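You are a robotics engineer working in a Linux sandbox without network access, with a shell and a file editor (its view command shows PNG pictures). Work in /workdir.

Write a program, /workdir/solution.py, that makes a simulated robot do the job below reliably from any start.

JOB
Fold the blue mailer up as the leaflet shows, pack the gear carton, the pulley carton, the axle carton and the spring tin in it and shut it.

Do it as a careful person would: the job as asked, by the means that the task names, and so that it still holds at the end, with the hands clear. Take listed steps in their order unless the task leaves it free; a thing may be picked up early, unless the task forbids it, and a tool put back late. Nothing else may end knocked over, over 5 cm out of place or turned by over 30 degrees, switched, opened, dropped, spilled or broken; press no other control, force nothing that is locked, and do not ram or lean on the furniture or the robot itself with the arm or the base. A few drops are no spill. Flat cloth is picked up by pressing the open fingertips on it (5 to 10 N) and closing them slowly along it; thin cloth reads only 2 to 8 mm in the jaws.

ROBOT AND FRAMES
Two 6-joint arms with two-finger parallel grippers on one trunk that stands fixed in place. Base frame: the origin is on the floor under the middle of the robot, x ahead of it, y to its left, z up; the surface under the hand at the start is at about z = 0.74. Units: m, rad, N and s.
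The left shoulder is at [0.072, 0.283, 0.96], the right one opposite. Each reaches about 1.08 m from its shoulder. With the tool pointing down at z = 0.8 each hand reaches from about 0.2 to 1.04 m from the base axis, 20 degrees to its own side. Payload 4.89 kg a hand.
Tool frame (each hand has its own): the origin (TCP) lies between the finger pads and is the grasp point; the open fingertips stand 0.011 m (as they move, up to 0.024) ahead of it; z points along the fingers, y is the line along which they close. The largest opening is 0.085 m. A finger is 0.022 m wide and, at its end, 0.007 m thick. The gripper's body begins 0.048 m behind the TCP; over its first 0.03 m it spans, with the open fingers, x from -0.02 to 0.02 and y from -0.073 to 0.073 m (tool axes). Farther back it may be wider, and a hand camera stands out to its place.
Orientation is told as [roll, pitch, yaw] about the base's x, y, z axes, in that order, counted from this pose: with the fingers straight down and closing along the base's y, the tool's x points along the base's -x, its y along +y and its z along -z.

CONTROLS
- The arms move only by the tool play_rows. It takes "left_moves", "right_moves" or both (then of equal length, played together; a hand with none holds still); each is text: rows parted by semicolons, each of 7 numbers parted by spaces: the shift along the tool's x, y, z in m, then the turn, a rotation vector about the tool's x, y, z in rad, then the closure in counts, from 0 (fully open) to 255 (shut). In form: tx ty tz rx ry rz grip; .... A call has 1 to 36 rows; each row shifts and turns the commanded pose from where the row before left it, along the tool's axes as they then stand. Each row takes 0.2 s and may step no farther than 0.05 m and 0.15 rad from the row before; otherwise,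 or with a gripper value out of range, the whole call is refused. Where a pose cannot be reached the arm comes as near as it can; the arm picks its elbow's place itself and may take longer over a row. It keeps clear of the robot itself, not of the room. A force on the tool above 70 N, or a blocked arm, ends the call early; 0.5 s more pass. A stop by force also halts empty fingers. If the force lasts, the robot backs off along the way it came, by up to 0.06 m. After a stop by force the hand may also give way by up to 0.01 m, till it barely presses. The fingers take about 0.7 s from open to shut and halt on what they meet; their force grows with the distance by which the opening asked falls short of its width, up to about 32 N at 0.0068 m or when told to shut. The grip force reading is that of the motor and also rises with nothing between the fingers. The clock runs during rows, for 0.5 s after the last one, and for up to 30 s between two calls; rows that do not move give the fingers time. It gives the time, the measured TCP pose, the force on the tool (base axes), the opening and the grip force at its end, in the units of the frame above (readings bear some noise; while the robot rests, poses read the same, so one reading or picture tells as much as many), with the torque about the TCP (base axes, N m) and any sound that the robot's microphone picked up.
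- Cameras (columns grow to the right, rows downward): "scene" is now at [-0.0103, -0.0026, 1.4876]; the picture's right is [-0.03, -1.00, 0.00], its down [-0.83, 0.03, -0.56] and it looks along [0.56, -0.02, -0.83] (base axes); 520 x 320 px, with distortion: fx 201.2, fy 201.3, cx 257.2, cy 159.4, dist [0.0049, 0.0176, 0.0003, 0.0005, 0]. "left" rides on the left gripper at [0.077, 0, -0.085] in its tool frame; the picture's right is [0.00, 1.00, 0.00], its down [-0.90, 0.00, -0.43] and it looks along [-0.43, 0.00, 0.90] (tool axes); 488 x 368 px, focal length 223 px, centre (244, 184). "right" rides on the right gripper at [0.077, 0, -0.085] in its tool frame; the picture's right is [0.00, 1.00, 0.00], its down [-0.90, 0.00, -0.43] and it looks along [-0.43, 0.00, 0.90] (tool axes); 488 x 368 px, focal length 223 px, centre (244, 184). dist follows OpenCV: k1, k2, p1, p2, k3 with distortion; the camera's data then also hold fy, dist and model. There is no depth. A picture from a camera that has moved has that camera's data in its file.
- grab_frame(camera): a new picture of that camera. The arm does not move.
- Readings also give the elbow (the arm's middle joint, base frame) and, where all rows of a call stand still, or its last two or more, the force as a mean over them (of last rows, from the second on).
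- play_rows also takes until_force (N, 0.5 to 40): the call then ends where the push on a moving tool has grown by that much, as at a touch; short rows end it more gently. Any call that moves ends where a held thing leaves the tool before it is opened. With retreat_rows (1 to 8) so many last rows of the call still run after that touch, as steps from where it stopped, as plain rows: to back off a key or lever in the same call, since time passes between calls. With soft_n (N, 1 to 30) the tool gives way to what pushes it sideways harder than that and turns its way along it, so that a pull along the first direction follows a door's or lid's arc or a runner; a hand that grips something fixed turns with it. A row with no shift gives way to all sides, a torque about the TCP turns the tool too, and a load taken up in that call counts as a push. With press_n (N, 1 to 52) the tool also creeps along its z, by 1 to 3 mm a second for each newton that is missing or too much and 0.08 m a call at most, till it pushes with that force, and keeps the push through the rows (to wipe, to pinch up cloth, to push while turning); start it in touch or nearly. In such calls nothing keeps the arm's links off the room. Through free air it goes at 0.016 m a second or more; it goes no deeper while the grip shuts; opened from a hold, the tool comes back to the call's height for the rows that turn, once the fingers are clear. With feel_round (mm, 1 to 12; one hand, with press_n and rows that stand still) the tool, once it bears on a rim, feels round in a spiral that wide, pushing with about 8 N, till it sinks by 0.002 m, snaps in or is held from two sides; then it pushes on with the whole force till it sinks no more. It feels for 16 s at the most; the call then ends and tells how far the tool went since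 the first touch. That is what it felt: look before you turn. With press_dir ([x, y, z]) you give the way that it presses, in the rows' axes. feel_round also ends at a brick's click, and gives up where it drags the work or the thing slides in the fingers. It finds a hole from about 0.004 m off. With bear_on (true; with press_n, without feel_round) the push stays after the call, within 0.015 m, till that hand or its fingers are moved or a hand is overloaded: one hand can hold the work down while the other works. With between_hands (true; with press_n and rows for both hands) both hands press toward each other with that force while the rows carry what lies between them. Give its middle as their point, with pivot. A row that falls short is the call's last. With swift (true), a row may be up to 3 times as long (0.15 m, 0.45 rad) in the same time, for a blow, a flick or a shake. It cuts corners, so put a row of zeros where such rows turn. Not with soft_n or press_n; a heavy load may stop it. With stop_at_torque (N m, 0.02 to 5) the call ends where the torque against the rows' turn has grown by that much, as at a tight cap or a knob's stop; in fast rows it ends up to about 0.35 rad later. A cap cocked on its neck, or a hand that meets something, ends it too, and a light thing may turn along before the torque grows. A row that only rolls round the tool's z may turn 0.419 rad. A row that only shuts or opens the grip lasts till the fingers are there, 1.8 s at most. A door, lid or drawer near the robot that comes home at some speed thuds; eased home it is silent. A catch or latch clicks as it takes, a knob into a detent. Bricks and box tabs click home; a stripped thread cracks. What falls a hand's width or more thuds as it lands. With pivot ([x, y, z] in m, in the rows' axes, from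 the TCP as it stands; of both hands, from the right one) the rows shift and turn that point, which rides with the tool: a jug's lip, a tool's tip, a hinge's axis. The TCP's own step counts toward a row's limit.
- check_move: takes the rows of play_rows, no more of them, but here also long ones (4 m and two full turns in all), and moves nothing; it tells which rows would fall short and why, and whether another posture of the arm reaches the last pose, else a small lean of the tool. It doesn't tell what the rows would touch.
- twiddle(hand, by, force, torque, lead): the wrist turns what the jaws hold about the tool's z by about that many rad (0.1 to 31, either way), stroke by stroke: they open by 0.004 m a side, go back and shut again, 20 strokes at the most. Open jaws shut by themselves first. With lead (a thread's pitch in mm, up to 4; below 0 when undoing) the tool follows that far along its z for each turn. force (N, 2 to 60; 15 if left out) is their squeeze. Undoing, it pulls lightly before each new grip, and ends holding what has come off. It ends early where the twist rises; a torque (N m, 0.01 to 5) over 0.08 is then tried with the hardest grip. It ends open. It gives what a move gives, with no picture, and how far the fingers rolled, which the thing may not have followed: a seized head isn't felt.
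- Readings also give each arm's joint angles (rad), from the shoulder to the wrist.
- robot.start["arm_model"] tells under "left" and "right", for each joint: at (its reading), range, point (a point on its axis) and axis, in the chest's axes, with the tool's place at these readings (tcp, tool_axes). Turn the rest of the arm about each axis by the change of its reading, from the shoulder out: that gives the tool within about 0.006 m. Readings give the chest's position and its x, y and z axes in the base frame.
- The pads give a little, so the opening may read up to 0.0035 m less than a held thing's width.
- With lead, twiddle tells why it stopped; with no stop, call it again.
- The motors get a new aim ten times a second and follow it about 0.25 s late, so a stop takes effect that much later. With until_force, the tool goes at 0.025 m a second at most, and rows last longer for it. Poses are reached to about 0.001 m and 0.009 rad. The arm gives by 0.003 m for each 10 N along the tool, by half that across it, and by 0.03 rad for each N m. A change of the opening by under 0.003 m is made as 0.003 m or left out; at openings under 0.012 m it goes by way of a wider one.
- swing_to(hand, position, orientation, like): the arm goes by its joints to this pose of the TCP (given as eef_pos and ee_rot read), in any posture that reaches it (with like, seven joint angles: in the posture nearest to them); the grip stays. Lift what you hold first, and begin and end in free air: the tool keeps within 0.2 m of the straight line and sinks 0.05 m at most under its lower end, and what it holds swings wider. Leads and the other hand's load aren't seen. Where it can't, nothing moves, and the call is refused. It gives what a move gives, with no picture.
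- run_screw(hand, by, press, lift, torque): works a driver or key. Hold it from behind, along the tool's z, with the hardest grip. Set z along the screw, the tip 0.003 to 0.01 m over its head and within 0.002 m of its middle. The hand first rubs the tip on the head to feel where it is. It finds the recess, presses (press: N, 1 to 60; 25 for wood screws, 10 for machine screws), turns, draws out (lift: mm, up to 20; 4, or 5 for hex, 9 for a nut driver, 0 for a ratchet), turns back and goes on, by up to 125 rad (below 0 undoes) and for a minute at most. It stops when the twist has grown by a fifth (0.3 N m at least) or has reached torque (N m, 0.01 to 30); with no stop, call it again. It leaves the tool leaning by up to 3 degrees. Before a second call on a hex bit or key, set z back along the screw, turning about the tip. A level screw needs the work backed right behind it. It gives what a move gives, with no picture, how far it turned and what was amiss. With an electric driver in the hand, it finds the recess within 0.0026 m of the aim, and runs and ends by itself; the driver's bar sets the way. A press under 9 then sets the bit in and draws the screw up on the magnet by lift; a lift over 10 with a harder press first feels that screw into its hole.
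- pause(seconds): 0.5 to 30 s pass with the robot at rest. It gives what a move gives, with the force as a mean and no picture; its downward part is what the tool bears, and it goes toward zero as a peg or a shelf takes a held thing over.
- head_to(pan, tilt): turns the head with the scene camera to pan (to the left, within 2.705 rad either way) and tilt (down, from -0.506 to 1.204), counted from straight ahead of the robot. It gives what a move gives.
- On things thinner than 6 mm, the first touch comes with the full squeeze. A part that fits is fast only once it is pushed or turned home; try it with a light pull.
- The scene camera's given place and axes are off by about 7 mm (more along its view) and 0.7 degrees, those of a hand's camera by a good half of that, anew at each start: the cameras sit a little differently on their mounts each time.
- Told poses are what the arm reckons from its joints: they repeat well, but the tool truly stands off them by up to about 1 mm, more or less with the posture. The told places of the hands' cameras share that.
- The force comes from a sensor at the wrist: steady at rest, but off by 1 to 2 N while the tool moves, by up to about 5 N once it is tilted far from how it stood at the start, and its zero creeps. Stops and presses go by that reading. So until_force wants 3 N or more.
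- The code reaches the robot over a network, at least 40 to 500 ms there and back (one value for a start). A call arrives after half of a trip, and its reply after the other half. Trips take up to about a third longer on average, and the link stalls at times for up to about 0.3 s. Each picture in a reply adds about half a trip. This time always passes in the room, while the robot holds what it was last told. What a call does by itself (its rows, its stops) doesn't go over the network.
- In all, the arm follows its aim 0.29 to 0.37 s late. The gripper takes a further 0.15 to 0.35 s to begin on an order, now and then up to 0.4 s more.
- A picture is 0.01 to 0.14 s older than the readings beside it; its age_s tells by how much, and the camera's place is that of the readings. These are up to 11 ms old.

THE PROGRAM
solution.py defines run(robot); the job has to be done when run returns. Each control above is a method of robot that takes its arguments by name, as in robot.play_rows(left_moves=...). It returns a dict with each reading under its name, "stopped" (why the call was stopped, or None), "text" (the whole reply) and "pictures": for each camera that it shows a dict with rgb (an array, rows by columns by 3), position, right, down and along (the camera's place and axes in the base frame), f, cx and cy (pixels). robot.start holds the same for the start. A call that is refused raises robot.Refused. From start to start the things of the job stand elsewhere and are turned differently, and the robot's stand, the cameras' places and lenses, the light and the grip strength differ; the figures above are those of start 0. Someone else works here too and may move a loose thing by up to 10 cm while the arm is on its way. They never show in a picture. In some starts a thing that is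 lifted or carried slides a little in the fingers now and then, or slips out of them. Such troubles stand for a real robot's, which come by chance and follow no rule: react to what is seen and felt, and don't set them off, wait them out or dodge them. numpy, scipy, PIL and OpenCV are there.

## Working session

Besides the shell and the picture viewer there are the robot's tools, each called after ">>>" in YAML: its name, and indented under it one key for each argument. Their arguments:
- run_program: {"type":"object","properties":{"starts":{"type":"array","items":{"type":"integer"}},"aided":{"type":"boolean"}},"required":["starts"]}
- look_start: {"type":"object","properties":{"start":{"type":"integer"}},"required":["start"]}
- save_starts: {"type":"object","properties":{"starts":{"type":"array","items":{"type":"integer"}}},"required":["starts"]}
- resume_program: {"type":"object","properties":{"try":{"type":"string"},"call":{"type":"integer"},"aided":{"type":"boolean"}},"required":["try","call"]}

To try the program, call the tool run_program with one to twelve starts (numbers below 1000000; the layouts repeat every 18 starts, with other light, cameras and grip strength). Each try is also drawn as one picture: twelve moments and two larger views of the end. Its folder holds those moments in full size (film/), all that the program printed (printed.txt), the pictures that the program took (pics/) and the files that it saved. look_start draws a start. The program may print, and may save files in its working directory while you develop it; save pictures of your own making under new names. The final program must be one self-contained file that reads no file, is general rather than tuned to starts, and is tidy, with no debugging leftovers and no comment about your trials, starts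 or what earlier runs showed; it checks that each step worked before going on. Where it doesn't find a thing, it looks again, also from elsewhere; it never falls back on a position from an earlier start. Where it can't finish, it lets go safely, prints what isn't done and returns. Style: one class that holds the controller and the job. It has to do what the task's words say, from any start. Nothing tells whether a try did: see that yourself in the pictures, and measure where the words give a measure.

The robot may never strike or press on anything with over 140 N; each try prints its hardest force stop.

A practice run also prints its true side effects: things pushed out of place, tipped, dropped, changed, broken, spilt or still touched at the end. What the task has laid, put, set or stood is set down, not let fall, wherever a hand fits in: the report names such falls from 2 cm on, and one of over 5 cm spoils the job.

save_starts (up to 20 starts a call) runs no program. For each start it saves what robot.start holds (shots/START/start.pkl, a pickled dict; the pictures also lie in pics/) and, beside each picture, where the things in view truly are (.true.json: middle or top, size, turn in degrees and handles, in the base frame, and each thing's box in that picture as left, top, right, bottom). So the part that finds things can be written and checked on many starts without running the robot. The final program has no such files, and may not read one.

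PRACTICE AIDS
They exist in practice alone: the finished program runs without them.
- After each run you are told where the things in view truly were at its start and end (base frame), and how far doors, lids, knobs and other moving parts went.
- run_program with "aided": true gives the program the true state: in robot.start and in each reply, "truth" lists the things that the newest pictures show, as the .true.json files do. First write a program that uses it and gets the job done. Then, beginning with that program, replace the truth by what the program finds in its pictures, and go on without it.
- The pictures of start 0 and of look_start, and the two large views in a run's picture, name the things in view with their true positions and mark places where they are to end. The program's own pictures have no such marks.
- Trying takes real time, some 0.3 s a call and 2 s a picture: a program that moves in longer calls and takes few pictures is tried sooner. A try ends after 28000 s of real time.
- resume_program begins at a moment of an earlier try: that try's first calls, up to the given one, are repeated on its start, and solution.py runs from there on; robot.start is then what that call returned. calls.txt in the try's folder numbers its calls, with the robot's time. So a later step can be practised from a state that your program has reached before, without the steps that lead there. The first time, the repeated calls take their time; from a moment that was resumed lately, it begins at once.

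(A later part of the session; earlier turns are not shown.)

```bash
cd /workdir && cat src/c_vision.py
```

```text
    # ---------------------------------------------------------------- pictures

    def model_card(self):
        """Each panel as a convex slab, and points along the borders of its two faces."""
        self.slabs, points, tangents, owners = [], [], [], []
        for index, (_, _, _, outline) in enumerate(PANELS.values()):
            corners = [(x, y, z) for x, y in outline for z in (0, CARD)]
            self.slabs.append(np.unique(ConvexHull(corners).equations.round(6), axis=0))
            for a, b in zip(corners, corners[2:] + corners[:2]):
                edge = np.subtract(b, a)
                count = int(np.linalg.norm(edge) / 9)
                points += [a + edge * (i + 0.5) / count for i in range(count)]
                tangents += [unit(edge)] * count
                owners += [index] * count
        self.border = np.array(points), np.array(tangents), np.array(owners)

    def own_body(self):
        """Balls (x, y, z, radius) that cover both arms."""
        balls = []
        for hand in SIDE:
            (tcp, axes), width = self.measured(hand), self.opening(hand)
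            tip, elbow = self.tip_length(width), 1000 * vec(*self.reply[hand + "_elbow"])
            links = [((0, 0, tip - 85), (0, 0, -150), 44), ((0, 0, -150), (0, 0, -242), 55), ((40, 0, -100), (85, 0, -100), 35)]
            for s in (-1, 1):
                knuckle = (0, s * (width / 2 + 9), tip - 40)
                links += [((0, s * (width / 2 + 3), tip - 6), knuckle, 14), (knuckle, (0, s * (width / 4 + 48), tip - 85), 21)]
            links = [(tcp + axes @ a, tcp + axes @ b, radius) for a, b, radius in links]
            links += [(tcp - 242 * axes[:, 2], elbow, 100), (elbow, self.shoulder(hand), 90)]
            balls += [(*centre, radius) for a, b, radius in links for centre in np.linspace(a, b, 8)]
        return np.array(balls)

    def view_of(self, camera, picture):
        """A picture freed of distortion, with its camera and the pixels that the arms leave clear."""
        rgb = np.ascontiguousarray(picture["rgb"])
        lens = np.array([[picture["f"], 0, picture["cx"]], [0, picture.get("fy", picture["f"]), picture["cy"]], [0, 0, 1]])
        if picture.get("dist") is not None:
            rgb = cv2.undistort(rgb, lens, vec(*picture["dist"]))
        rgb = rgb.astype(np.float32)
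        view = {"camera": camera, "rgb": rgb, "lens": lens, "warmth": rgb[..., 0] - 0.75 * rgb[..., 2],
                "position": 1000 * vec(*picture["position"]),
                "axes": np.array([picture["right"], picture["down"], picture["along"]]).T}
        rows, columns = rgb.shape[:2]
        origin, rays = self.rays(view, np.dstack(np.meshgrid(np.arange(1.5, columns, 4), np.arange(1.5, rows, 4))))
        balls = self.own_body()
        distance = np.linalg.norm(balls[:, :3] - origin, axis=1)
        balls, distance = balls[distance > balls[:, 3] + 5], distance[distance > balls[:, 3] + 5]
        clear = (rays @ (balls[:, :3] - origin).T < np.sqrt(distance ** 2 - balls[:, 3] ** 2)).all(-1)
        view["clear"] = cv2.resize(clear.astype(np.float32), (columns, rows))
        return view

    def look(self, *cameras):
        return [self.view_of(camera, self.note(self.robot.grab_frame(camera=camera))["pictures"][camera]) for camera in cameras]

    def eye(self, view, state=None):
        """The camera's place and axes, corrected for how it sits on its mount."""
        error = vec(*[(state or self.state)[view["camera"], i] for i in range(6)])
        return view["position"] + view["axes"] @ error[:3], view["axes"] @ turn(*error[3:])

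    def project(self, view, points, state=None):
        origin, axes = self.eye(view, state)
        seen = (points - origin) @ axes @ view["lens"].T
        return np.where(seen[..., 2:] > 20, seen[..., :2] / np.maximum(seen[..., 2:], 20), -1000)

    def rays(self, view, pixels, state=None):
        origin, axes = self.eye(view, state)
        back = axes @ np.linalg.inv(view["lens"])
        return origin, unit(pixels @ back[:, :2].T + back[:, 2])

    @staticmethod
    def sample(image, pixels):
        return cv2.remap(image, pixels.astype(np.float32), None, cv2.INTER_LINEAR)

    def from_above(self, view, image, grid):
        """What the image shows at the points of a grid, and where that is in clear sight."""
        pixels = self.project(view, grid)
        return self.sample(image, pixels), self.sample(view["clear"], pixels) > 0.99

    @staticmethod
    def level_grid(centre, half, cell, height):
        """A square of points at one height; its rows run along y and its columns along x."""
        steps = np.arange(-half, half + cell / 2, cell)
        x, y = np.meshgrid(centre[0] + steps, centre[1] + steps)
        return np.dstack([x, y, np.full_like(x, height)])

    @staticmethod
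    def blueness(view):
        """From +1 for the card's blue to -1 for any other colour."""
        red, green, blue = cv2.split(view["rgb"])
        return np.clip(np.minimum((blue - red) / (blue + red + 20) - 0.1, (blue - green) / (blue + green + 20) - 0.02) * 16, -1, 1)

    # ---------------------------------------------------------------- seeing the mailer

    @staticmethod
    def panel_frames(state):
        """Where each panel is: rotations and shifts from the flat blank to the base frame."""
        frames = {"floor": (turn(z=state["yaw"]), vec(state["x"], state["y"], state["z"]))}
        for name in CREASES:
            parent, point, axis, _ = PANELS[name]
            fold, point = turn(*(vec(*axis) * state[name])), vec(*point, CARD / 2)
            axes, origin = frames[parent]
            frames[name] = axes @ fold, origin + axes @ (point - fold @ point)
        return [np.array(part) for part in zip(*frames.values())]

    def cast(self, view, pixels, state):
        """For each pixel: how far off the card is there, and whether a blue face shows (its cut edges are brown)."""
        origin, rays = self.rays(view, pixels.reshape(-1, 2), state)
        rays = rays.astype(np.float32).T
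        depth, face = np.full(rays.shape[1], np.inf), np.zeros(rays.shape[1], bool)
        for slab, axes, shift in zip(self.slabs, *self.panel_frames(state)):
            normals = slab[:, :3] @ axes.T
            slope = normals.astype(np.float32) @ rays + 1e-9
            reach = (normals @ (shift - origin) - slab[:, 3]).astype(np.float32)[:, None] / slope
            entries = np.where(slope < 0, reach, 0)
            entry = entries.max(0)
            hit = (entry < np.where(slope > 0, reach, np.inf).min(0)) & (entry < depth)
            depth[hit], face[hit] = entry[hit], abs(slab[entries[:, hit].argmax(0), 2]) > 0.9
        return depth.reshape(pixels.shape[:-1]), face.reshape(pixels.shape[:-1])

    def border_points(self, state, chosen=slice(None), ahead=0.0):
        points, tangents, owners = (part[chosen] for part in self.border)
        axes, shifts = self.panel_frames(state)
        return np.einsum("nij,nj->ni", axes[owners], points + ahead * tangents) + shifts[owners]

    def match_borders(self, view, state, search):
        """Slides the model's pattern across each visible border; gives points, normals, found pixels and weights."""
        points = self.border_points(state)
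        pixels = self.project(view, points, state)
        normals = unit(self.project(view, self.border_points(state, ahead=1.0), state) - pixels)[:, ::-1] * (1, -1)

        def across(chosen, half):
            return pixels[chosen, None] + np.arange(-half, half + 0.1, 0.5)[:, None] * normals[chosen, None]

        chosen = np.flatnonzero(self.sample(view["clear"], across(slice(None), 5)).min(1) > 0.99)
        depth, face = self.cast(view, across(chosen, 0.25), state)
        in_front = depth.min(1) > np.linalg.norm(points[chosen] - self.eye(view, state)[0], axis=1) - 6
        chosen = chosen[in_front & (face[:, 0] != face[:, 1])]
        if len(chosen) == 0:
            return chosen, np.zeros((0, 2)), np.zeros((0, 2)), np.zeros(0)
        pattern = ndimage.gaussian_filter1d(1.0 - self.cast(view, across(chosen, 4.25), state)[1], 1.8, axis=1, mode="nearest")
        pattern -= pattern.mean(1, keepdims=True)
        seen = self.sample(view["warmth"], across(chosen, 4.25 + search))
        seen = np.lib.stride_tricks.sliding_window_view(seen, pattern.shape[1], axis=1)
        seen = seen - seen.mean(2, keepdims=True)
        overlap = np.einsum("nsk,nk->ns", seen, unit(pattern))
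        likeness = overlap / np.sqrt((seen ** 2).sum(2) + 150)
        offsets = np.arange(-search, search + 0.1, 0.5)
        best = (likeness - 0.1 * (offsets / search) ** 2)[:, 1:-1].argmax(1) + 1
        before, peak, after = (likeness[np.arange(len(best)), best + i] for i in (-1, 0, 1))
        offset = offsets[best] + np.clip(0.25 * (after - before) / np.maximum(2 * peak - before - after, 1e-4), -0.5, 0.5)
        weight = np.clip((peak - 0.6) / 0.3, 0, 1) * np.minimum(np.linalg.norm(pattern, axis=1) / 1.8, 1) ** 2
        return chosen, normals[chosen], pixels[chosen] + offset[:, None] * normals[chosen], weight

    def fit(self, views, state, spreads, searches):
        """Moves the named unknowns, each expected within its spread, till the model lies on the pictures.

        Gives the new state, how unsure each unknown is left, and the share of the borders that agree.
        """
        names, spread = list(spreads), vec(*spreads.values())
        state, prior = dict(state), vec(*[state[name] for name in names])
        for search in searches:
            matches = [self.match_borders(view, state, search) for view in views]
            weight = np.concatenate([match[3] for match in matches])

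            def misses(trial):
                points = self.border_points(trial)
                return np.concatenate([((self.project(view, points[chosen], trial) - found) * normals).sum(1)
                                       for view, (chosen, normals, found, _) in zip(views, matches)])

            miss, now = misses(state), vec(*[state[name] for name in names])
            slopes = np.array([misses({**state, name: state[name] + 0.01}) - miss for name in names]).T / 0.01
            step = np.zeros(len(names))
            for scale in np.geomspace(search, 0.2 + search / 10, 8):
                trust = 0.5 * weight / (1 + ((miss + slopes @ step) / scale) ** 2) ** 2
                stiffness = slopes.T * trust @ slopes + np.diag(spread ** -2)
                step = np.linalg.solve(stiffness, (prior - now) / spread ** 2 - slopes.T @ (trust * miss))
            state.update(zip(names, now + step))
        doubt = dict(zip(names, np.sqrt(np.diag(np.linalg.inv(stiffness)))))
        return state, doubt, weight @ (abs(miss + slopes @ step) < 1) / (len(weight) + 10)

    def card_point(self, name, x, y):
        """Where a point of the flat blank is now, in the mailer frame."""
        axes, shift = (part[list(PANELS).index(name)] for part in self.panel_frames(self.state))
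        return self.to_mailer(axes @ (x, y, CARD / 2) + shift)

    def silhouette(self, state, grid, eye=None):
        """The cells of a level grid that the card covers, seen from an eye or from straight above."""
        covered, cell = np.zeros(grid.shape[:2], np.uint8), grid[0, 1, 0] - grid[0, 0, 0]
        for (*_, outline), axes, shift in zip(PANELS.values(), *self.panel_frames(state)):
            corners = np.array([(x, y, CARD / 2) for x, y in outline]) @ axes.T + shift
            if eye is not None:
                corners = eye + (corners - eye) * (grid[0, 0, 2] - eye[2]) / (corners[:, 2:] - eye[2])
            cv2.fillConvexPoly(covered, np.int32((corners - grid[0, 0])[:, :2] / cell * 16), 1, shift=4)
        return covered > 0

    def search_mailer(self, views, yaws):
        """Searches the whole table for the mailer as it is folded now; gives its place and how well it matches."""
        grid = self.level_grid((500, 0), 1000, 6, self.state["z"] + CARD)
        window = self.level_grid(self.frame[1], 396, 6, self.state["z"] + CARD)
        blue, seen = np.array([self.from_above(view, self.blueness(view), grid) for view in views]).swapaxes(0, 1)
        blue = (blue * seen).sum(0) / np.maximum(seen.sum(0), 1)
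        found = []
        for yaw in yaws:
            shape = self.silhouette({**self.state, "yaw": yaw}, window, self.eye(views[0])[0])
            pattern = 3.0 * shape - 2.0 * ndimage.binary_dilation(shape, iterations=5)
            score = cv2.filter2D(blue, -1, pattern / abs(pattern).sum(), borderType=cv2.BORDER_CONSTANT)
            found.append((score.max(), *grid.reshape(-1, 3)[score.argmax(), :2], yaw))
        return dict(zip(("x", "y", "yaw"), max(found)[1:])), max(found)[0]

    def locate(self, expected=None, slid=False):
        """Measures the mailer's place and folds anew; `expected` gives the folds that the last step should have made."""
        expected = expected or {}
        for hand in SIDE:
            if hand not in self.holds:
                self.settle(hand)
        views = self.look(SCENE, LEFT, RIGHT)
        self.track(views, expected, slid)
        return views

    def track(self, views, expected, slid):
        spreads = {"x": 8, "y": 8, "yaw": 3, **{name: 8 if name in expected else 1.5 for name in CREASES}}
        self.state, _, share = self.fit(views, {**self.state, **expected}, spreads, (16, 10, 6, 3, 2) if slid else (8, 5, 3, 2))
        self.share = share

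    def survey(self):
        """Finds the blank, learns how the cameras sit from views all round it, and maps the table."""
        views = [self.view_of(camera, self.robot.start["pictures"][camera]) for camera in (SCENE, LEFT, RIGHT)]
        place, match = self.search_mailer(views, range(-180, 180, 4))
        for pan in (0.0, -0.7, 0.7):
            if match > 0.55:
                break
            for hand, side in SIDE.items():
                self.move(hand, self.overhead(hand, vec(380, -330 * side * (1 + abs(pan)), 0), 320))
            self.note(self.robot.head_to(pan=pan, tilt=0.95))
            place, match = self.search_mailer(self.look(SCENE, LEFT, RIGHT), range(-180, 180, 4))
        if match <= 0.55:
            raise RuntimeError("the blank was not found")
        self.state.update(place)
        centre = self.to_base(vec(0, 60, 0))
        sight = centre - views[0]["position"]
        self.note(self.robot.head_to(pan=float(np.arctan2(sight[1], sight[0])),
                                     tilt=float(min(np.arctan2(-sight[2], np.hypot(*sight[:2])), 1.15))))
        for hand in SIDE:
            self.park(hand)
        views = self.look(SCENE, LEFT, RIGHT)
        for hand, side in SIDE.items():
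            beside = centre + 130 * turn(z=-90 * side) @ unit(centre * (1, 1, 0))
            for target, height, swing in ((centre, 300, 0), (centre, 300, -80), (beside, 110, -80), (beside, 110, 80)):
                pose = self.overhead(hand, target, height, swing * side)
                if np.linalg.norm(pose.tcp[:2] - centre[:2]) > 190:
                    pose = self.overhead(hand, target, 300, swing * side)
                self.move(hand, pose._replace(tcp=vec(*pose.tcp[:2], max(pose.tcp[2], self.goal[hand].tcp[2] - 100))), pose, step=48)
                views += self.look(hand)
            self.park(hand)
        self.calibrate(views, 20)
        hand = self.nearer_hand(self.frame[1])
        axes = pointing(heading(self.shoulder(hand) - self.frame[1]) - self.state["yaw"])
        self.move(hand, self.in_reach(hand, self.pose((0, 0, 300), axes)), self.pose((0, 0, 25), axes))
        self.state["z"] += self.touch_down(hand, 45) - CARD + 0.4
        self.park(hand)
        self.calibrate(views, 0.3)
        self.map_table(views)
        self.find_items(views)

    def nearer_hand(self, point):
        return min(SIDE, key=lambda hand: abs(np.linalg.norm((point - self.shoulder(hand))[:2]) - 540))

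    def calibrate(self, views, height_spread):
        place = {"x": 20, "y": 20, "yaw": 4}
        mounts = {(camera, i): 5 if i < 3 else 0.6 for camera in (LEFT, RIGHT, SCENE) for i in range(6)}
        state = self.fit(views, {**self.state, **dict.fromkeys(mounts, 0.0)}, place, (16, 8))[0]
        self.state, _, share = self.fit(views, state, {**place, "z": height_spread, **mounts}, (12, 6, 3, 2))
        if share < 0.4:
            raise RuntimeError("the pictures do not agree on where the blank is")

    # ---------------------------------------------------------------- seeing the table and the items

    def map_table(self, views):
        """Maps where the table top is, and where something stands on it."""
        grid = self.level_grid(self.frame[1], 750, CELL, self.state["z"])
        from_card = ndimage.distance_transform_edt(~self.silhouette(self.state, grid)) * CELL
        ring = (from_card > 8) & (from_card < 40)
        seen = [self.from_above(view, view["rgb"], grid) for view in views]
        for camera in (LEFT, RIGHT, SCENE):
            self.table_colour[camera] = np.median(np.vstack(
                [rgb[clear & ring] for view, (rgb, clear) in zip(views, seen) if view["camera"] == camera] + [[170, 160, 130]]), axis=0)
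        votes, total = np.zeros((2, *ring.shape))
        for view, (_, clear) in zip(views, seen):
            light = np.log((cv2.GaussianBlur(view["rgb"], (0, 0), 0.7) + 12) / (self.table_colour[view["camera"]] + 12)).astype(np.float32)
            rough = cv2.morphologyEx(light, cv2.MORPH_GRADIENT, np.ones((3, 3), np.uint8)).max(-1)
            red, green, blue = cv2.split(light)
            bare = (abs(red - green) < 0.06) & (abs(green - blue) < 0.075) & (green > -1.1) & (rough < 0.12)
            sight = grid - view["position"]
            weight = clear * (sight[..., 2] / (sight ** 2).sum(-1)) ** 2
            votes += weight * self.from_above(view, bare.astype(np.float32), grid)[0]
            total += weight
        free = ((votes > 0.5 * total) | (from_card < 8)) & (np.linalg.norm(grid - self.frame[1], axis=-1) < 600)
        parts = ndimage.label(ndimage.binary_opening(free, iterations=2))[0]
        top = np.zeros(free.shape, np.uint8)
        bare_cells = np.argwhere((parts == parts[parts.shape[0] // 2, parts.shape[1] // 2]) & (from_card > 8))
        cv2.fillConvexPoly(top, cv2.convexHull(np.int32(bare_cells[:, ::-1])), 1)
        taken = ndimage.binary_erosion(top, iterations=3) & ~free
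        parts = ndimage.label(taken)[0]
        taken &= np.bincount(parts.ravel())[parts] > 5
        tall = ndimage.binary_opening(ndimage.binary_closing(taken, iterations=2), np.ones((23, 23)))
        self.table = {"grid": grid, "taken": taken, "from edge": self.distances(top == 0), "from tall": self.distances(tall)}

    @staticmethod
    def distances(cells):
        return ndimage.distance_transform_edt(~cells) * CELL if cells.any() else np.full(cells.shape, 1000.0)

    def map_value(self, layer, points):
        """What a layer of the table's map holds at points of the base frame."""
        cells = np.clip(np.rint((points[..., :2] - self.table["grid"][0, 0, :2]) / CELL).astype(int), 0, len(layer) - 1)
        return layer[cells[..., 1], cells[..., 0]]

    @staticmethod
    def outside_item(name, place, points):
        """How far points lie outside an item whose place is (x, y, yaw); and their offsets along and across it."""
        item = ITEMS[name]
        offsets = (points[..., :2] - place[:2]) @ turn(z=place[2])[:2, :2]
        beyond = abs(offsets) - (item.length / 2, item.width / 2) + item.rounding
        return np.linalg.norm(np.maximum(beyond, 0), axis=-1) + np.minimum(beyond.max(-1), 0) - item.rounding, offsets

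    def item_colour(self, name, view):
        """About 1 on the item's top and 0 on the table; white print and glare count where they border on its colour."""
        red, green, blue = cv2.split((cv2.GaussianBlur(view["rgb"], (0, 0), 0.6) / self.table_colour[view["camera"]]).astype(np.float32))
        if name == "pulley carton":
            colour = np.log(np.maximum(np.minimum(np.minimum(red, blue), green), 0.4)) / 0.5
            return cv2.morphologyEx(colour, cv2.MORPH_CLOSE, np.ones((5, 5), np.uint8))
        colour = {"gear carton": np.minimum((red - 0.93 * green) / 0.16, (blue - 1.08 * green) / 0.27),
                  "axle carton": (green - red - 0.55 * abs(blue - green)) / 0.27,
                  "spring tin": (red - np.maximum(green, blue)) / 0.54}[name]
        pale = (blue > 1.12) & (blue > 1.08 * green) & (red > 0.75 * green)
        seeds = ndimage.binary_opening(colour > 0.6)
        glare = ndimage.binary_propagation(seeds, mask=pale | (colour > 0.4)) & pale
        return cv2.morphologyEx(np.clip(np.maximum(colour, 1.2 * glare - 0.2), -0.2, 1.2).astype(np.float32), cv2.MORPH_CLOSE, np.ones((3, 3), np.uint8))

    def match_item(self, name, views, centre, half, cell, yaws, height=ITEM_HEIGHT):
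        """The place (x, y, yaw) within a square where the item's top stands out best on all four sides, and by how much."""
        item, reach = ITEMS[name], np.ceil(48 / cell + 3) * cell
        grid = self.level_grid(centre, half + reach, cell, self.state["z"] + height - 2)
        colour, total = np.zeros((2, *grid.shape[:2]), np.float32)
        for view in views:
            seen, clear = self.from_above(view, self.item_colour(name, view), grid)
            weight = clear * (300 / np.linalg.norm(grid - view["position"], axis=-1)) ** 3
            colour += weight * seen
            total += weight
        colour /= total + 1e-6
        allowed = (abs(grid[..., :2] - centre[:2]).max(-1) <= half) & (total > 0)
        allowed &= (self.map_value(self.table["from edge"], grid) > 0) & (self.map_value(self.table["from tall"], grid) > 15)
        window, found = self.level_grid((0, 0), reach, cell, 0), []
        for yaw in yaws[:1] if item.rounding else yaws:
            outside, offsets = self.outside_item(name, vec(0, 0, yaw), window)
            inside = np.clip(0.5 - outside / cell, 0, 1) * (0.2 + np.exp(np.minimum(outside, 0) / 4))
            rim = np.clip(0.5 + outside / cell, 0, 1) * np.clip(3 - outside / cell, 0, 1)
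            x, y = np.moveaxis(offsets / (item.length, item.width), -1, 0)
            means = [cv2.filter2D(colour, -1, part / part.sum())
                     for part in [inside] + [rim * sector for sector in (x > abs(y), -x > abs(y), y > abs(x), -y > abs(x))]]
            around = np.mean(means[1:], axis=0)
            if cell > 1:
                around = 0.3 * around + 0.7 * np.max(means[1:], axis=0)
            score = np.where(allowed, means[0] - around, -1)
            found.append((score.max(), *grid.reshape(-1, 3)[score.argmax(), :2], yaw))
        return vec(*max(found)[1:]), max(found)[0]

    def spot_item(self, name, views, centre, half, height=ITEM_HEIGHT):
        """The item's place if the views show it within `half` of the centre, else None."""
        place, score = self.match_item(name, views, centre, half, 3, range(0, 180, 10), height)
        if score < 0.36:
            return None
        return self.match_item(name, views, place, 8, 1, place[2] + np.arange(-16, 17, 2), height)[0]

    def find_items(self, views):
        """Searches the table for the items, and takes them off the map of what must not be touched."""
        grid = self.table["grid"]
        for name in ITEMS:
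            place = self.spot_item(name, views, grid[len(grid) // 2, len(grid) // 2], 560)
            if place is not None:
                self.items[name] = place
                self.table["taken"] &= self.outside_item(name, place, grid)[0] > 18
```

```bash
cd /workdir && cat src/d_plan.py src/g_job.py
```

```text
    # ---------------------------------------------------------------- making room

    def stages(self):
        """For each stage of the work, its most awkward poses and the spots where a fingertip lands on the table."""
        def pinch(side):
            return [(HAND[side], (45 * side, -61.5, 38), pointing(90 - 90 * side, 20 * side))]

        def ears(side):
            return [(HAND[side], *self.ear_contact(side, *where)) for where in ((1, -36), (1, -36, 100), (1, 60), (-1, -36, 100), (-1, 90))]

        def wall(side):
            return [(HAND[side], (x * side, 0, z), pointing(-90)) for x, z in ((250, 0), (250, 60), (100, 15), (100, 110))]

        def wing(side):
            return [(HAND[side], (x * side, y, z), pointing(90 + 90 * side, 62 * side)) for x, y, z in ((188, 114, 163), (75, 50, 135))]

        return {
            "walls": ([(LEFT, (-178, 0, 0), pointing(180, -30)), (RIGHT, (-119, 233, 60), pointing(20)),
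                       (RIGHT, (-119, 80, 170), pointing(0, -10, 15)), (RIGHT, (-85, -132, 0), pointing(0)),
                       (RIGHT, (-78, -60, 55), pointing(0, 0, -12)), (RIGHT, (-70, 115, 50), pointing(0, 0, 40)),
                       (RIGHT, (-70, 150, 150), pointing(0, 0, 25))], [(-122, 240), (-85, -137)]),
            "right ears": (pinch(-1) + ears(1), []),
            "left side": (pinch(1) + ears(-1) + wall(-1), [(-253, 0)]),
            "right side": (pinch(-1) + wall(1) + wing(1), [(253, 0)]),
            "lid flaps": (pinch(1) + wing(-1) + [(LEFT, (0, 61, 294), pointing(180)), (LEFT, (0, 150, 155), pointing(180, 0, -29))], []),
            "shutting": ([(RIGHT, (110, -5, 66), pointing(0, 17)), (LEFT, (0, 115, 260), pointing(180, 0, 18)),
                          (LEFT, (0, -74, 68), pointing(180, 0, -25)), (LEFT, (42, 0, 5), pointing(180))], []),
        }

    def outline(self):
        """Points round the mailer's panels, in the mailer frame."""
        return np.unique(np.round(self.to_mailer(self.border_points(self.state)) * (1, 1, 0) / 6) * 6, axis=0)[::2]

    def from_items(self, names):
        """The distance of each cell of the map from the named items."""
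        distances = [self.outside_item(name, self.items[name], self.table["grid"])[0] for name in names if name in self.items]
        return np.min(distances + [np.full(self.table["taken"].shape, 1000.0)], axis=0)

    def shortfall(self, layer, places, wanted):
        """By how much the nearest of some places (last axis but one) is nearer than wanted, on a map of distances."""
        return np.maximum(wanted - self.map_value(layer, places).min(-1), 0)

    def awkwardness(self, stage, origins, yaw, from_taken, from_items):
        """What it costs to work a stage with the mailer at each origin; about 10 is worth a slide."""
        (poses, landings), axes = stage, turn(z=yaw)
        leeway = np.min([self.leeway(hand, origins + axes @ (point - 24.5 * tool[:, 2]), axes @ tool) for hand, point, tool in poses], axis=0)
        hands = np.array([point - back * tool[:, 2] for *_, point, tool in poses + [self.perch_place(side) for side in HAND]
                          for back in (0, 100, 200, 300)])
        cost = np.maximum(36 - leeway, 0) ** 2 / 14
        cost += self.shortfall(self.table["from tall"], origins[..., None, :] + hands[hands[:, 2] < 310] @ axes.T, 70) / 2
        for x, y in landings:
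            spot = origins[..., None, :] + axes @ (x, y, 0)
            cost += 4 * self.shortfall(self.table["from edge"], spot, 25) + 4 * self.shortfall(from_taken, spot, 35)
            cost += 2 * self.shortfall(self.table["from tall"], spot, 70) + 5 * (self.shortfall(from_items, spot, 28) > 0)
        return cost

    def plan_slide(self, name):
        """The cheapest way, as places (x, y, yaw), to where a stage can be worked; staying is a way of one place."""
        stages, outline = self.stages(), self.outline()
        stage, *later = list(stages.values())[list(stages).index(name):]
        from_taken, from_items, from_edge = self.distances(self.table["taken"]), self.from_items(ITEMS), self.table["from edge"]
        if self.awkwardness(stage, self.frame[1], self.state["yaw"], from_taken, from_items) < 10:
            return vec(self.state["x"], self.state["y"], self.state["yaw"])[None]
        origins = self.level_grid(self.frame[1], 300, 10, self.state["z"])
        yaws = self.state["yaw"] + np.arange(-180, 181, 5)
        crossing, staying = np.full((2, len(yaws), *origins.shape[:2]), 1e4)
        floor = np.array([(x, y, 0) for x in (-108, 108) for y in (-61.5, 61.5)])
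        for index, yaw in enumerate(yaws):
            if abs(yaw + 80) > max(abs(self.state["yaw"] + 80), 55) + 11:
                continue
            card, corners, core = (origins[:, :, None] + points @ turn(z=yaw).T for points in (outline, floor, 0.75 * floor))
            crossing[index] = (0.2 + 0.15 * self.shortfall(from_taken, card, 22) ** 2 + 0.12 * self.shortfall(from_items, card, 8)
                               + self.shortfall(from_edge, core, 15))
            staying[index] = (self.awkwardness(stage, origins, yaw, from_taken, from_items)
                              + sum(np.minimum(self.awkwardness(other, origins, yaw, from_taken, from_items) / 2, 7) for other in later)
                              + 2 * self.shortfall(from_edge, corners, 15) + 2 * self.shortfall(self.table["from tall"], card, 20) + 10)
        here = tuple(size // 2 for size in crossing.shape)
        staying[here] -= 10
        cost = np.full(crossing.shape, np.inf)
        cost[here] = 0
        for _ in range(70):
            cost = np.minimum(cost, crossing + np.minimum(ndimage.minimum_filter(cost, 3) + 0.1, ndimage.minimum_filter(
                cost, footprint=ndimage.generate_binary_structure(3, 1))))
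        way = [np.unravel_index((cost + staying).argmin(), cost.shape)]
        while way[-1] != here:
            corner = np.maximum(np.subtract(way[-1], 1), 0)
            around = cost[tuple(slice(low, i + 2) for low, i in zip(corner, way[-1]))]
            way.append(tuple(corner + np.unravel_index(around.argmin(), around.shape)))
        return np.array([(*origins[row, column, :2], yaws[index]) for index, row, column in reversed(way)])

    def needed_room(self, way, stages):
        """The distance of each cell of the map from where the mailer will pass and the fingertips will land."""
        grid = self.table["grid"]
        swept = np.any([self.silhouette({**self.state, "x": x, "y": y, "yaw": yaw}, grid) for x, y, yaw in way], axis=0)
        landings = [way[-1, :2] + turn(z=way[-1, 2])[:2, :2] @ spot for name in stages for spot in self.stages()[name][1]]
        return np.min([self.distances(swept)] + [np.linalg.norm(grid[..., :2] - spot, axis=-1) - 22 for spot in landings], axis=0)

    def make_room(self, stage):
        """Slides the mailer to where both arms can work on it, and sets aside the items that are in the way."""
        names = list(self.stages())
        for _ in range(14):
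            way = self.plan_slide(stage)
            room = self.needed_room(way, [stage])
            wanted = 6 if len(way) > 1 else -np.inf
            in_the_way = [name for name in self.items if not self.in_mailer(name)
                          and (room[self.from_items([name]) < 0].min() < wanted or any(
                              self.outside_item(name, self.items[name], self.to_base(vec(*spot, 0)))[0] < 28
                              for spot in self.stages()[stage][1] if len(way) == 1))]
            if not in_the_way and len(way) == 1:
                return
            for hand in SIDE:
                self.park(hand)
            for name in in_the_way:
                self.set_aside(name, self.needed_room(way, names[names.index(stage):]))
            if not in_the_way:
                self.slide(way[:9])

    def slide(self, way):
        """Presses two fingertips on the mailer's floor and takes it along a way."""
        start = self.frame[1]
        hand = self.nearer_hand(vec(*way[len(way) // 2, :2], 0))
        flat = self.state["back"] < 30
        azimuth = heading(self.shoulder(hand) - start) - way[len(way) // 2, 2] if flat else -90
        axes, spot = pointing(azimuth), vec(0, 0 if flat else -12, 0)
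        self.move(hand, self.in_reach(hand, self.pose(spot + (0, -30, 300), axes, 70)), self.pose(spot + (0, 0, 130), axes, 70),
                  self.pose(spot + (0, 0, 30), axes, 70))
        if self.touch_down(hand, 32) > 14 + ITEM_HEIGHT * any(map(self.in_mailer, ITEMS)):
            raise RuntimeError("the fingertips missed the mailer's floor")
        self.shift(hand, (0, 0, -3.5))
        held = self.to_mailer(self.goal[hand].tcp)
        way = np.vstack([way[:1], (way[:-2] + way[1:-1] + way[2:]) / 3, way[-1:]])
        self.move(hand, *[Pose(vec(x, y, start[2]) + turn(z=yaw) @ held, turn(z=yaw) @ axes, 70) for x, y, yaw in way[1:]], rows=2)
        self.state.update(zip(("x", "y", "yaw"), way[-1]))
        self.rise(hand, 220)
        self.locate(slid=True)

    # ---------------------------------------------------------------- the job

    def retreat(self):
        """Frees each hand that is not holding the mailer, and takes it up."""
        for hand in SIDE:
            if hand not in self.holds:
                self.settle(hand)
                self.set_jaws(hand, min(self.opening(hand) + 12, 85))
                if self.tip(hand)[2] < 150:
                    self.shift(hand, self.frame[0].T @ self.goal[hand].axes[:, 2] * -70)
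                self.rise(hand, 200)

    def attempt(self, what, step, tries=4):
        """Runs a step, and after a mishap backs off and runs it again."""
        for _ in range(tries):
            try:
                return step()
            except RuntimeError as mishap:
                print(f"{what}: {mishap}")
                self.retreat()
        raise RuntimeError(f"{what} did not work")

    def fold(self, what, hand, action, limits):
        """Makes a fold, and repeats it till the cameras show its creases within their limits."""
        def done():
            return all(low <= self.state[name] <= high for name, (low, high) in limits.items())

        for _ in range(4):
            if done():
                return
            for holder, force in list(self.holds.items()):
                if self.force(holder)[2] < 0.4 * force:
                    self.bear_down(holder, force)
            expected = None
            try:
                expected = action()
            except RuntimeError as mishap:
                print(f"{what}: {mishap}")
                self.retreat()
            self.perch(hand)
            self.locate(expected)
        if not done():
            raise RuntimeError(f"{what} did not work")

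    def begin(self, what, stage, hold=None):
        """Lets go, makes room for a stage, and takes hold of the mailer for it."""
        def once():
            for hand in list(self.holds):
                self.let_go(hand)
            self.locate()
            self.make_room(stage)
            for hand in SIDE:
                self.perch(hand)
            self.locate()
            if hold:
                hold()
                self.locate()

        self.attempt(what, once)

    def steps(self):
        """The job, as (what, method, its arguments after `what`)."""
        def ears(side):
            return [(f"folding the {HAND[side]} {wall} ear", self.fold, HAND[side], partial(self.fold_ear, side, end),
                     {f"{HAND[side]} {wall} ear": (75, 115)}) for end, wall in ((1, "back"), (-1, "front"))]

        def wall(side):
            return (f"rolling the {HAND[side]} wall", self.fold, HAND[side], partial(self.roll_side, side),
                    {f"{HAND[side]} outer wall": (84, 96)})

        def wing(side):
            return (f"folding the {HAND[side]} wing", self.fold, HAND[side], partial(self.fold_wing, side), {f"{HAND[side]} wing": (85, 110)})

        return [
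            ("finding the blank", self.attempt, self.survey, 2),
            ("holding the blank", self.begin, "walls", self.hold_panel),
            ("lifting the back wall", self.fold, RIGHT, self.lift_back, {"back": (50, 110)}),
            ("raising the front wall", self.fold, RIGHT, self.raise_front, {"front": (80, 105)}),
            ("squaring the back wall", self.fold, RIGHT, self.press_back, {"back": (82, 105)}),
            ("straightening the lid", self.fold, RIGHT, self.straighten_lid, {"lid": (-15, 6)}),
            ("holding for the right ears", self.begin, "right ears", partial(self.hold_wall, -1, 18)),
            *ears(1),
            ("holding for the left side", self.begin, "left side", partial(self.hold_wall, 1, 18)),
            *ears(-1), wall(-1),
            ("holding for the right side", self.begin, "right side", partial(self.hold_wall, -1, 30)),
            wall(1), wing(1),
            ("holding for the lid's flaps", self.begin, "lid flaps", partial(self.hold_wall, 1, 30, 32, 15)),
            wing(-1),
            ("creasing the tuck flap", self.fold, LEFT, self.crease_tuck, {"tuck": (35, 90)}),
            ("making room for packing", self.begin, "shutting"),
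            *[(f"packing the {name}", self.attempt, partial(self.pack, name), 6) for name in ITEMS],
            ("holding for shutting", self.begin, "shutting", self.hold_rim),
            ("shutting the lid", self.fold, LEFT, self.shut_lid, {"lid": (85, 100)}),
        ]

    def run(self):
        left = self.steps()
        try:
            while left:
                what, method, *arguments = left[0]
                method(what, *arguments)
                left.pop(0)
        except RuntimeError as mishap:
            print(f"Giving up: {mishap}")
        try:
            self.holds.clear()
            self.retreat()
        except RuntimeError as mishap:
            print(f"Backing off: {mishap}")
        print("Not done: " + ", ".join(step[0] for step in left) if left else "The mailer is folded, packed and shut.")


def run(robot):
    MailerJob(robot).run()
```

```bash
cd /workdir && cat src/e_fold.py
```

```text
    # ---------------------------------------------------------------- holding

    def hold_panel(self):
        """The left hand presses the flat left side on the table."""
        axes = pointing(180, -30)
        self.move(LEFT, self.pose((-178, 0, 120), axes, 70), self.pose((-178, 0, 25), axes, 70))
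        self.touch_down(LEFT, 30)
        self.bear_down(LEFT, 45)

    def hold_wall(self, side, force, x=45, lean=20):
        """The hand of this side pinches the front wall and presses it down."""
        hand, axes = HAND[side], pointing(90 - 90 * side, lean * side)
        grip = self.card_point("front", x * side, -98)
        self.move(hand, self.pose(grip + (30 * side, 0, 92), axes, 35), self.pose(grip, axes, 35))
        self.move(hand, self.pose(grip, axes), rows=6)
        if self.opening(hand) > 6:
            raise RuntimeError("the jaws did not close on the front wall")
        self.bear_down(hand, force)

    def hold_rim(self):
        """The right hand presses on the rim of the right wall, clear of the lid."""
        axes, offset = pointing(0, 17), (-3, 0, 0)
        self.move(RIGHT, self.pose((135, -5, 125), axes, 50, offset), self.pose((109.5, -5, 78), axes, 50, offset))
        if self.touch_down(RIGHT, 20) < 62:
            raise RuntimeError("the fingertips missed the rim")
        self.bear_down(RIGHT, 25)

    def let_go(self, hand):
        self.holds.pop(hand, None)
        self.settle(hand)
        if self.goal[hand].width < 30:
            self.set_jaws(hand, 30)
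        self.rise(hand, 150)
        self.perch(hand)

    # ---------------------------------------------------------------- front and back walls

    def lift_back(self):
        """Lifts the lid by the edge of its left wing, and so bends the back wall up."""
        x, offset, inward = -119, (0, 5.5, 0), vec(sin(20), -cos(20), 0)

        def arc(angle, radius):
            return vec(x, 61.5 + radius * cos(angle), 1.5 + radius * sin(angle))

        def on_edge(angle, radius, depth, lean=0.0):
            axes = pointing(np.interp(angle, [10, 60], [20, 0]), -np.interp(angle, [0, 30], [0, 10]), lean)
            return self.pose(arc(angle, radius) - depth * vec(0, sin(lean), cos(lean)), axes, 0, offset)

        def on_face(angle, radius):
            axes = pointing(0, -10, np.interp(angle, [90, 120], [15, 0]))
            return self.pose(arc(angle, radius) + 1.5 * vec(0, sin(angle), -cos(angle)), axes, 0, offset)

        edge = self.card_point("left wing", x, 229.5)
        self.move(RIGHT, self.in_reach(RIGHT, self.pose((x + 40, 120, max(150, edge[2] + 130)), pointing(0))))
        if edge[2] < 18:
            ground = self.land(RIGHT, vec(x, 229, 0) - 6 * inward, pointing(20), offset)
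            self.feel_edge(RIGHT, inward, 7)
            radius = self.tip(RIGHT, offset)[1] - 61.5
            self.move(RIGHT, *[on_edge(angle, radius - 3 - max(angle - 10, 0) / 10, 2 + angle / 10)
                               for angle in (1, 2, 4, 6, 8, 10, 13, 16, 20, 24, 28, *[31] * 16)])
            self.move(RIGHT, *[on_edge(angle, radius + out, depth)
                               for angle, out, depth in ((24, 2, 4), (18, 8, 5), (10, 6, 8), (7, 3, 8), (0, 2, 1 - ground))], step=10)
            self.feel_edge(RIGHT, inward, 4.5, first=2.5)
            start, radius = 2.4, self.tip(RIGHT, offset)[1] - 63.5
        else:
            start, radius = heading(edge[1:] - (61.5, 1.5)), min(np.hypot(edge[1] - 61.5, edge[2] - 1.5) - 1, 166)
            self.move(RIGHT, on_edge(start, radius + 12, -50), on_edge(start, radius + 12, 8), on_edge(start, radius, 8), step=20)
        self.move(RIGHT, *[on_edge(angle, radius, 8, np.interp(angle, [15, 55], [0, 15]))
                           for angle in (3.4, 5.4, 7.4, 10.4, 14.4, 19.4, 25.4, 31.4, 37.4, 46, 52, 58, 66) if angle > start])
        self.move(RIGHT, *[on_face(angle, radius - 7 - (angle - 66) / 20) for angle in (72, 80, 90, 100, 110, 120, 130, 140)], step=15)
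        self.pause(5)
        self.move(RIGHT, *[on_face(angle, radius - 10) for angle in (125, 110, 95, 80, 68)])
        self.move(RIGHT, *[self.in_reach(RIGHT, self.pose(point, pointing(0))) for point in ((x - 30, 125, 270), (-60, 60, 290))])
        return {"back": 67, "lid": 16}

    def raise_front(self):
        """Lifts the front wall by its edge, then bends it far over so that it springs back upright."""
        x, offset, axes = -85, (0, -5.5, 0), pointing(0)

        def arc(angle, radius):
            return vec(x, -61.5 - radius * cos(angle), 1.5 + radius * sin(angle))

        def on_edge(angle, radius, depth):
            return self.pose(arc(angle, radius) - (0, 0, depth), axes, 0, offset)

        def on_face(angle, inward=0.0):
            point = arc(angle, 52) + vec(inward, -1.5 * sin(angle), -1.5 * cos(angle))
            return self.pose(point, pointing(0, 0, -np.interp(angle, [70, 110], [0, 15])), 0, offset)

        start = self.state["front"]
        self.move(RIGHT, self.pose((x, -135, 120), axes, 0, offset))
        if start < 8:
            ground = self.land(RIGHT, (x, -130), axes, offset)
            self.feel_edge(RIGHT, vec(0, 1, 0), 14)
            radius = -66 - self.tip(RIGHT, offset)[1]
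            self.move(RIGHT, *[on_edge(angle, radius, 2 + angle / 20) for angle in range(3, 40, 3)], *[on_edge(39, radius, 4)] * 12)
            self.move(RIGHT, on_edge(30, 66, 4), on_edge(15, 70, 4), self.pose((x, -130, ground + 1.5), axes, 0, offset))
            start = 0
        else:
            self.move(RIGHT, on_edge(max(min(start, 70), 12), 78, 13), step=20)
        self.move(RIGHT, *[on_edge(angle, np.interp(angle, [12, 50], [62, 61]), np.interp(angle, [12, 50], [13, 9]))
                           for angle in (12, 16, 20, 25, 30, 35, 40, 45, 50) if angle > start])
        self.move(RIGHT, *[on_edge(60, 62, 9)] * (start < 60), on_edge(70, 63, 10), on_face(80), on_face(90),
                  *[on_face(angle, np.interp(angle, [100, 140], [0, 15])) for angle in (100, 110, 120, 130, 140, 150, 162)], rows=2)
        self.pause(7)
        self.move(RIGHT, *[on_face(angle) for angle in (140, 120, 100, 80)],
                  self.pose((x, -100, 60), axes, 0, offset), self.pose((x, -100, 130), axes, 0, offset))
        return {"front": 90, "left front ear": -23, "right front ear": -23}

    def press_back(self):
        """Reaches behind the lid and bends the back wall far over, so that it springs back upright."""
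        x, offset = -70, (0, 5.5, 0)

        def on_face(angle, lean):
            point = (x, 61.5 + 52 * cos(angle) + 1.5 * sin(angle), 1.5 + 52 * sin(angle) - 1.5 * cos(angle))
            return self.pose(point, pointing(0, 0, lean), 0, offset)

        def above(y, z, lean):
            return self.in_reach(RIGHT, self.pose((x, y, z), pointing(0, 0, lean)))

        self.move(RIGHT, self.pose((100, -60, 290), pointing(0)), above(20, 285, 0), above(150, 270, 0), above(150, 150, 25),
                  self.pose((x, 115, 50), pointing(0, 0, 38), 0, offset), on_face(60, 40))
        self.move(RIGHT, *[on_face(angle, np.interp(angle, [75, 90, 110, 125], [40, 32, 18, 5]))
                           for angle in (70, 80, 90, 100, 115, 125, 135, 145, 153, 162)], rows=2)
        self.pause(7)
        self.move(RIGHT, on_face(140, 5), on_face(120, 15), on_face(100, 30), on_face(80, 40),
                  self.pose((x, 130, 60), pointing(0, 0, 35)), above(150, 150, 20), above(130, 280, 0),
                  self.pose((120, 0, 290), pointing(0)))
        return {"back": 91, "lid": 13, "front": 88, "left back ear": -17, "right back ear": -17}

    def straighten_lid(self):
        """Pinches the right wing and bends the lid back, so that it stands upright and leaves room for the hands."""
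        def at(back, lid, width=0.0, twist=0.0, up=70.0):
            tilt = back + lid - 90
            point = (125 + 0.18 * (up - 70), 61.5 + 63 * cos(back) - up * sin(tilt), 1.5 + 63 * sin(back) + up * cos(tilt))
            return self.pose(point, pointing(0, 10, twist - tilt), width)

        back, lid = self.state["back"], self.state["lid"]
        self.move(RIGHT, self.pose((160, -30, 280), pointing(0), 70), at(back, lid, 70, up=190), at(back, lid, 70, up=71))
        self.move(RIGHT, at(back, lid, up=71), rows=6)
        self.move(RIGHT, at(85, lid - 8, twist=8, up=67), at(85, -5, twist=9, up=66), *[at(85, -13, twist=10, up=66)] * 12, step=10)
        self.move(RIGHT, at(90, -3, up=67), *[at(99, 2, twist=3, up=68)] * 5, at(90, 0, up=69), step=10)
        self.move(RIGHT, at(90, 0, 50), rows=5)
        self.move(RIGHT, at(90, 0, 50, up=150))
        return {"back": 87, "lid": 0}

    # ---------------------------------------------------------------- ears and side walls

    @staticmethod
    def ear_contact(side, end, fold, back_off=0.0):
        """Where the shut fingertips are, and the tool's axes, when they have pushed an ear to an angle."""
        along, normal = vec(side * cos(fold), -end * sin(fold), 0), vec(side * sin(fold), end * cos(fold), 0)
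        if end < 0:
            azimuth, lean_x, lean_y = -90, np.interp(fold, [0, 90, 150], [10, 14, 5]), np.interp(fold, [100, 145], [0, 9])
        else:
            azimuth, lean_x, lean_y = (np.interp(fold, [0, 30, 60, 90], values)
                                       for values in ([0, -30, -60, -90], [38, 33, 16, 6], [0, -14, -22, -16]))
        axes = pointing(azimuth if side > 0 else 180 - azimuth, side * lean_x, lean_y)
        corners = np.array([(a * x, b * y, -z) for x, y, z in ((11, 5.5, 0), (7.5, 12, 9.5), (11, 5.5, 30), (7.5, 12, 30))
                            for a in (1, -1) for b in (1, -1)])
        hinge = vec(105 * side, 61.5 * end, np.interp(fold, [0, 100], [34, 16]))
        stand_off = CARD / 2 - (corners @ axes.T @ normal).min()
        return hinge + np.interp(fold, [30, 90], [41, 45]) * along + stand_off * normal - back_off * axes[:, 2], axes

    def fold_ear(self, side, end):
        """Sweeps an ear far into the box, so that it springs back square to its wall."""
        hand, wall = HAND[side], "back" if end > 0 else "front"

        def at(fold, back_off=0.0):
            return self.pose(*self.ear_contact(side, end, fold, back_off))

        start = min(self.state[f"{hand} {wall} ear"] - 19, 55)
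        start = -36 if start < 0 else start
        if end > 0:
            self.move(hand, self.in_reach(hand, self.pose((235 * side, 105 if start < 0 else 0, 200), pointing(90 - 90 * side, 20 * side))))
        self.move(hand, at(start, 100), at(start))
        self.move(hand, *[at(fold) for fold in np.linspace(-20, 152, 16) if fold > start], step=10)
        self.pause(6)
        self.move(hand, at(130), at(110), at(90), at(72), at(72, 90))
        return {f"{hand} {wall} ear": 89}

    def roll_side(self, side):
        """Stands the outer wall up by the side's edge, then closes the jaws over it to roll the inner wall in."""
        hand, axes, inward = HAND[side], pointing(-90), vec(-side, 0, 0)
        facing = np.sign(axes[:, 1] @ inward)

        def chain(outer, rolled, along):
            """The point (|x|, z) on the inner wall's outside, for the outer wall's angle and the sum of the next two."""
            angles = vec(outer, outer + min(0.7 * rolled, 97), outer + rolled, outer + rolled - 90)
            return vec(108, 1.5) + vec(cos(angles), sin(angles)) @ (63.3, 6.9, along, 1.5)

        def at(point, face=5.5, depth=0.0, width=0.0):
            return self.pose((side * point[0], 0, point[1] - depth), axes, width, (0, facing * (face + width / 2), 0))

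        height = self.card_point(f"{hand} inner wall", 238.5 * side, 0)[2]
        self.move(hand, at((255, 130)))
        if height < 10:
            ground = self.land(hand, (245 * side, 0), axes, (0, 5.5 * facing, 0))
            self.feel_edge(hand, inward, 6)
            found = vec(side * self.tip(hand, (0, 5.5 * facing, 0))[0] - 239.7, ground)
            self.move(hand, *[at(chain(outer, rolled, 61.5) + found - (1.7, 0.5)) for outer, rolled in (
                (1, 2), (2, 5), (3, 9), (3, 14), (3, 20), (3, 27), (3, 34), (3, 42), (3, 50))])
            self.pause(6)
            self.move(hand, *[at(chain(3, rolled, 61.5) + found) for rolled in (40, 30, 20)], at((245, 24)), at((247, 4)), step=10)
            height = 0
        else:
            self.move(hand, at((255, np.clip(height - 22, 4, 70))))
        lift = [(chain(outer, rolled, 61.5), 11.5, 20)
                for outer, rolled in ((0, 21), (3, 27), (6, 35), (10, 43), (14, 51), (18, 59), (22, 68))]
        lift += [(chain(outer, 70, 51), 11.5, 9.5) for outer in (30, 40, 50)]
        self.move(hand, *[at(*where) for where in lift if where[0][1] > min(height, 90)],
                  *[at(chain(outer, 72, 40)) for outer in (60, 70, 80, 86, 91)], step=10)
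        self.move(hand, at(chain(89, 75, 40), width=10), *[at(chain(89, 76, 40 + 0.17 * width), 0, 0, width)
                                                         for width in (20, 30, 40, 50, 60, 70)], rows=4)
        for rolled in (90, 105, 120, 132, 144, 152, 159):
            point = chain(90, rolled, 52)
            self.move(hand, at(point, 0, 0, 110 + np.interp(rolled, [90, 120], [5, 0]) - point[0]), rows=6)
            if self.force(hand)[2] > 20:
                raise RuntimeError(f"the {hand} inner wall jams")
        for width in (22, 17, 12):
            self.move(hand, at((109.8 - width, 15.5), 0, 0, width), rows=6)
        self.move(hand, at((104.5, 15.5), 0), rows=8)
        self.move(hand, self.pose((104.5 * side, 0, 14), axes, 30), rows=5)
        self.move(hand, self.pose((104.5 * side, 0, 110), axes, 30))
        self.move(hand, self.pose((101 * side, 0, 100), axes), self.pose((101 * side, 0, 76), axes), rows=4)
        self.touch_down(hand)
        self.shift(hand, (0, 0, -10.5), step=1)
        self.rise(hand, 120)
        return {f"{hand} outer wall": 89.6, f"{hand} rim": 92, f"{hand} inner wall": 87}

    # ---------------------------------------------------------------- the lid

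    def on_lid(self, lid, x, up, forward=0.0):
        """A point given from the lid's crease, along the lid and out of its inner face, for its lean from upright."""
        crease = self.card_point("back", 0, 124.5)
        return vec(x, crease[1] - up * sin(lid) - forward * cos(lid), crease[2] + up * cos(lid) - forward * sin(lid))

    def lid_lean(self):
        return self.state["back"] + self.state["lid"] - 90

    def fold_wing(self, side):
        """One finger pushes the wing round; then the jaws squeeze wing and lid together."""
        hand, lid = HAND[side], self.lid_lean()
        axes, front = turn(x=lid) @ pointing(90 + 90 * side, 62 * side), turn(x=lid) @ (0, -1, 0)
        facing = np.sign(axes[:, 1] @ front)
        corners = np.array([(a * x, facing * y, -z) for x, y, z in ((11, 0, 0), (11, 5.5, 0), (7.5, 12, 9.5)) for a in (1, -1)])

        def at(x, forward, width, back_off=0.0):
            return self.pose(self.on_lid(lid, side * x, 70, forward) - back_off * axes[:, 2], axes, width, (0, facing * width / 2, 0))

        def on_wing(fold, radius, width, give=0.0):
            stand_off = CARD / 2 - (corners @ axes.T @ (vec(side * sin(fold), 0, 0) - cos(fold) * front)).min()
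            return at(97 + radius * cos(fold) + stand_off * sin(fold), give + radius * sin(fold) - stand_off * cos(fold), width)

        start = self.state[f"{hand} wing"]
        self.move(hand, self.in_reach(hand, self.pose((225 * side, 50, 220), pointing(-90 - 45 * side, 20 * side), 60)))
        if start < 20:
            self.move(hand, at(135, -24, 60, 60), at(132, -22, 60))
        else:
            pose = on_wing(min(start, 90) - 15, 42, 62)
            self.move(hand, pose._replace(tcp=pose.tcp - 80 * pose.axes[:, 2]), pose)
        self.move(hand, *[on_wing(fold, np.interp(fold, [0, 45, 100], [35, 38, 42]), 60, np.interp(fold, [0, 8, 45, 100], [0, 9, 10, 6]))
                          for fold in (0, 8, 16, 25, 35, 45, 55, 70, 85, 100) if start < 20 or fold > min(start, 90)], step=6)
        for fold in (112, 124, 134, 143, 151, 158):
            width = 42 * sin(fold) + 4.5 + np.interp(fold, [112, 135], [6, 1])
            self.move(hand, on_wing(fold, 42, width, np.interp(fold, [100, 134], [6, 0])), rows=6)
        self.pause(6)
        self.move(hand, on_wing(140, 42, 38), on_wing(120, 42, 50), on_wing(95, 42, 62), rows=5)
        pose = on_wing(80, 42, 62)
        self.move(hand, pose, pose._replace(tcp=pose.tcp - 80 * pose.axes[:, 2]),
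                  self.in_reach(hand, self.pose((225 * side, 20, 220), pointing(-90 - 45 * side, 20 * side), 62)))
        return {f"{hand} wing": 92.5}

    def crease_tuck(self):
        """Pinches the tuck flap and creases it while taking the lid back, which also opens the box for packing."""
        def at(lid, tuck, twist=0.0, width=0.0, along=38.0):
            point = self.on_lid(lid, 0, 119.7) + along * vec(0, -sin(lid + tuck), cos(lid + tuck))
            return self.pose(point, pointing(180, 0, -(lid + tuck + twist)), width)

        lid, tuck = self.lid_lean(), self.state["tuck"]
        self.move(LEFT, self.in_reach(LEFT, self.pose((-170, -40, 300), pointing(200), 70)), at(lid, tuck, 0, 70, 110), at(lid, tuck, 0, 70, 40))
        self.move(LEFT, at(lid, tuck, along=40), rows=6)
        path = [at(*angles) for angles in ((-3, 12, 14), (-12, 28, 10), (-30, 50, 6), (-48, 72, 4), (-62, 88, 3)) if angles[1] > tuck + 5]
        self.move(LEFT, at(lid, tuck, 8, along=37), *path, step=8)
        self.pause(6)
        self.move(LEFT, at(-48, 70), at(-34, 52), step=10)
        self.move(LEFT, at(-34, 52, 0, 50), rows=5)
        self.move(LEFT, at(-34, 52, 0, 50, 110), self.in_reach(LEFT, self.pose((-120, 0, 290), pointing(200), 50)))
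        return {"lid": 58.6 - self.state["back"], "tuck": 50.6}

    def shut_lid(self):
        """A finger on the tuck flap brings the lid down and steers the flap behind the front wall; then it presses the lid home."""
        def at(lid, tuck, stand_off):
            angle = lid + tuck
            lean = np.interp(angle, [20, 90, 170], [18, 0, -25])
            along, face = (35, 5.5) if angle + lean < 90 else (24, -5.5)
            point = (self.on_lid(lid, 0, 119.7) + along * vec(0, -sin(angle), cos(angle))
                     + (CARD / 2 + stand_off) * vec(0, cos(angle), sin(angle)) + face * vec(0, cos(lean), -sin(lean)))
            return self.pose(point, pointing(180, 0, lean))

        lid, tuck, axes = self.lid_lean(), self.state["tuck"], pointing(180)
        if lid < 70:
            behind = at(lid, tuck, 14)
            self.move(LEFT, self.in_reach(LEFT, self.pose((-110, -20, 290), axes)),
                      self.in_reach(LEFT, behind._replace(tcp=behind.tcp + (0, 0, 55))), behind)
            path = ((lid + 5, tuck, 0), (-10, 53, -1), (5, 55, -1), (18, 68, -1.5), (30, 80, -2), (38, 90, -3), (45, 100, -4),
                    (50, 108, -5), (55, 114, -5), (62, 115, -5), (69, 112, -4), (76, 106, -3))
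            self.move(LEFT, *[at(angle, max(fold, tuck), press) for angle, fold, press in path if angle > lid], step=6)
            self.move(LEFT, at(76, 104, 0), at(76, 104, 12), step=4)
        self.move(LEFT, self.pose((0, -75, 125), axes), self.pose((0, -45, 125), axes), self.pose((0, -45, 105), axes))
        self.touch_down(LEFT, 45, 15)
        self.pause(4)
        self.rise(LEFT, 150)
        return {"lid": 181 - self.state["back"], "tuck": 88}
```

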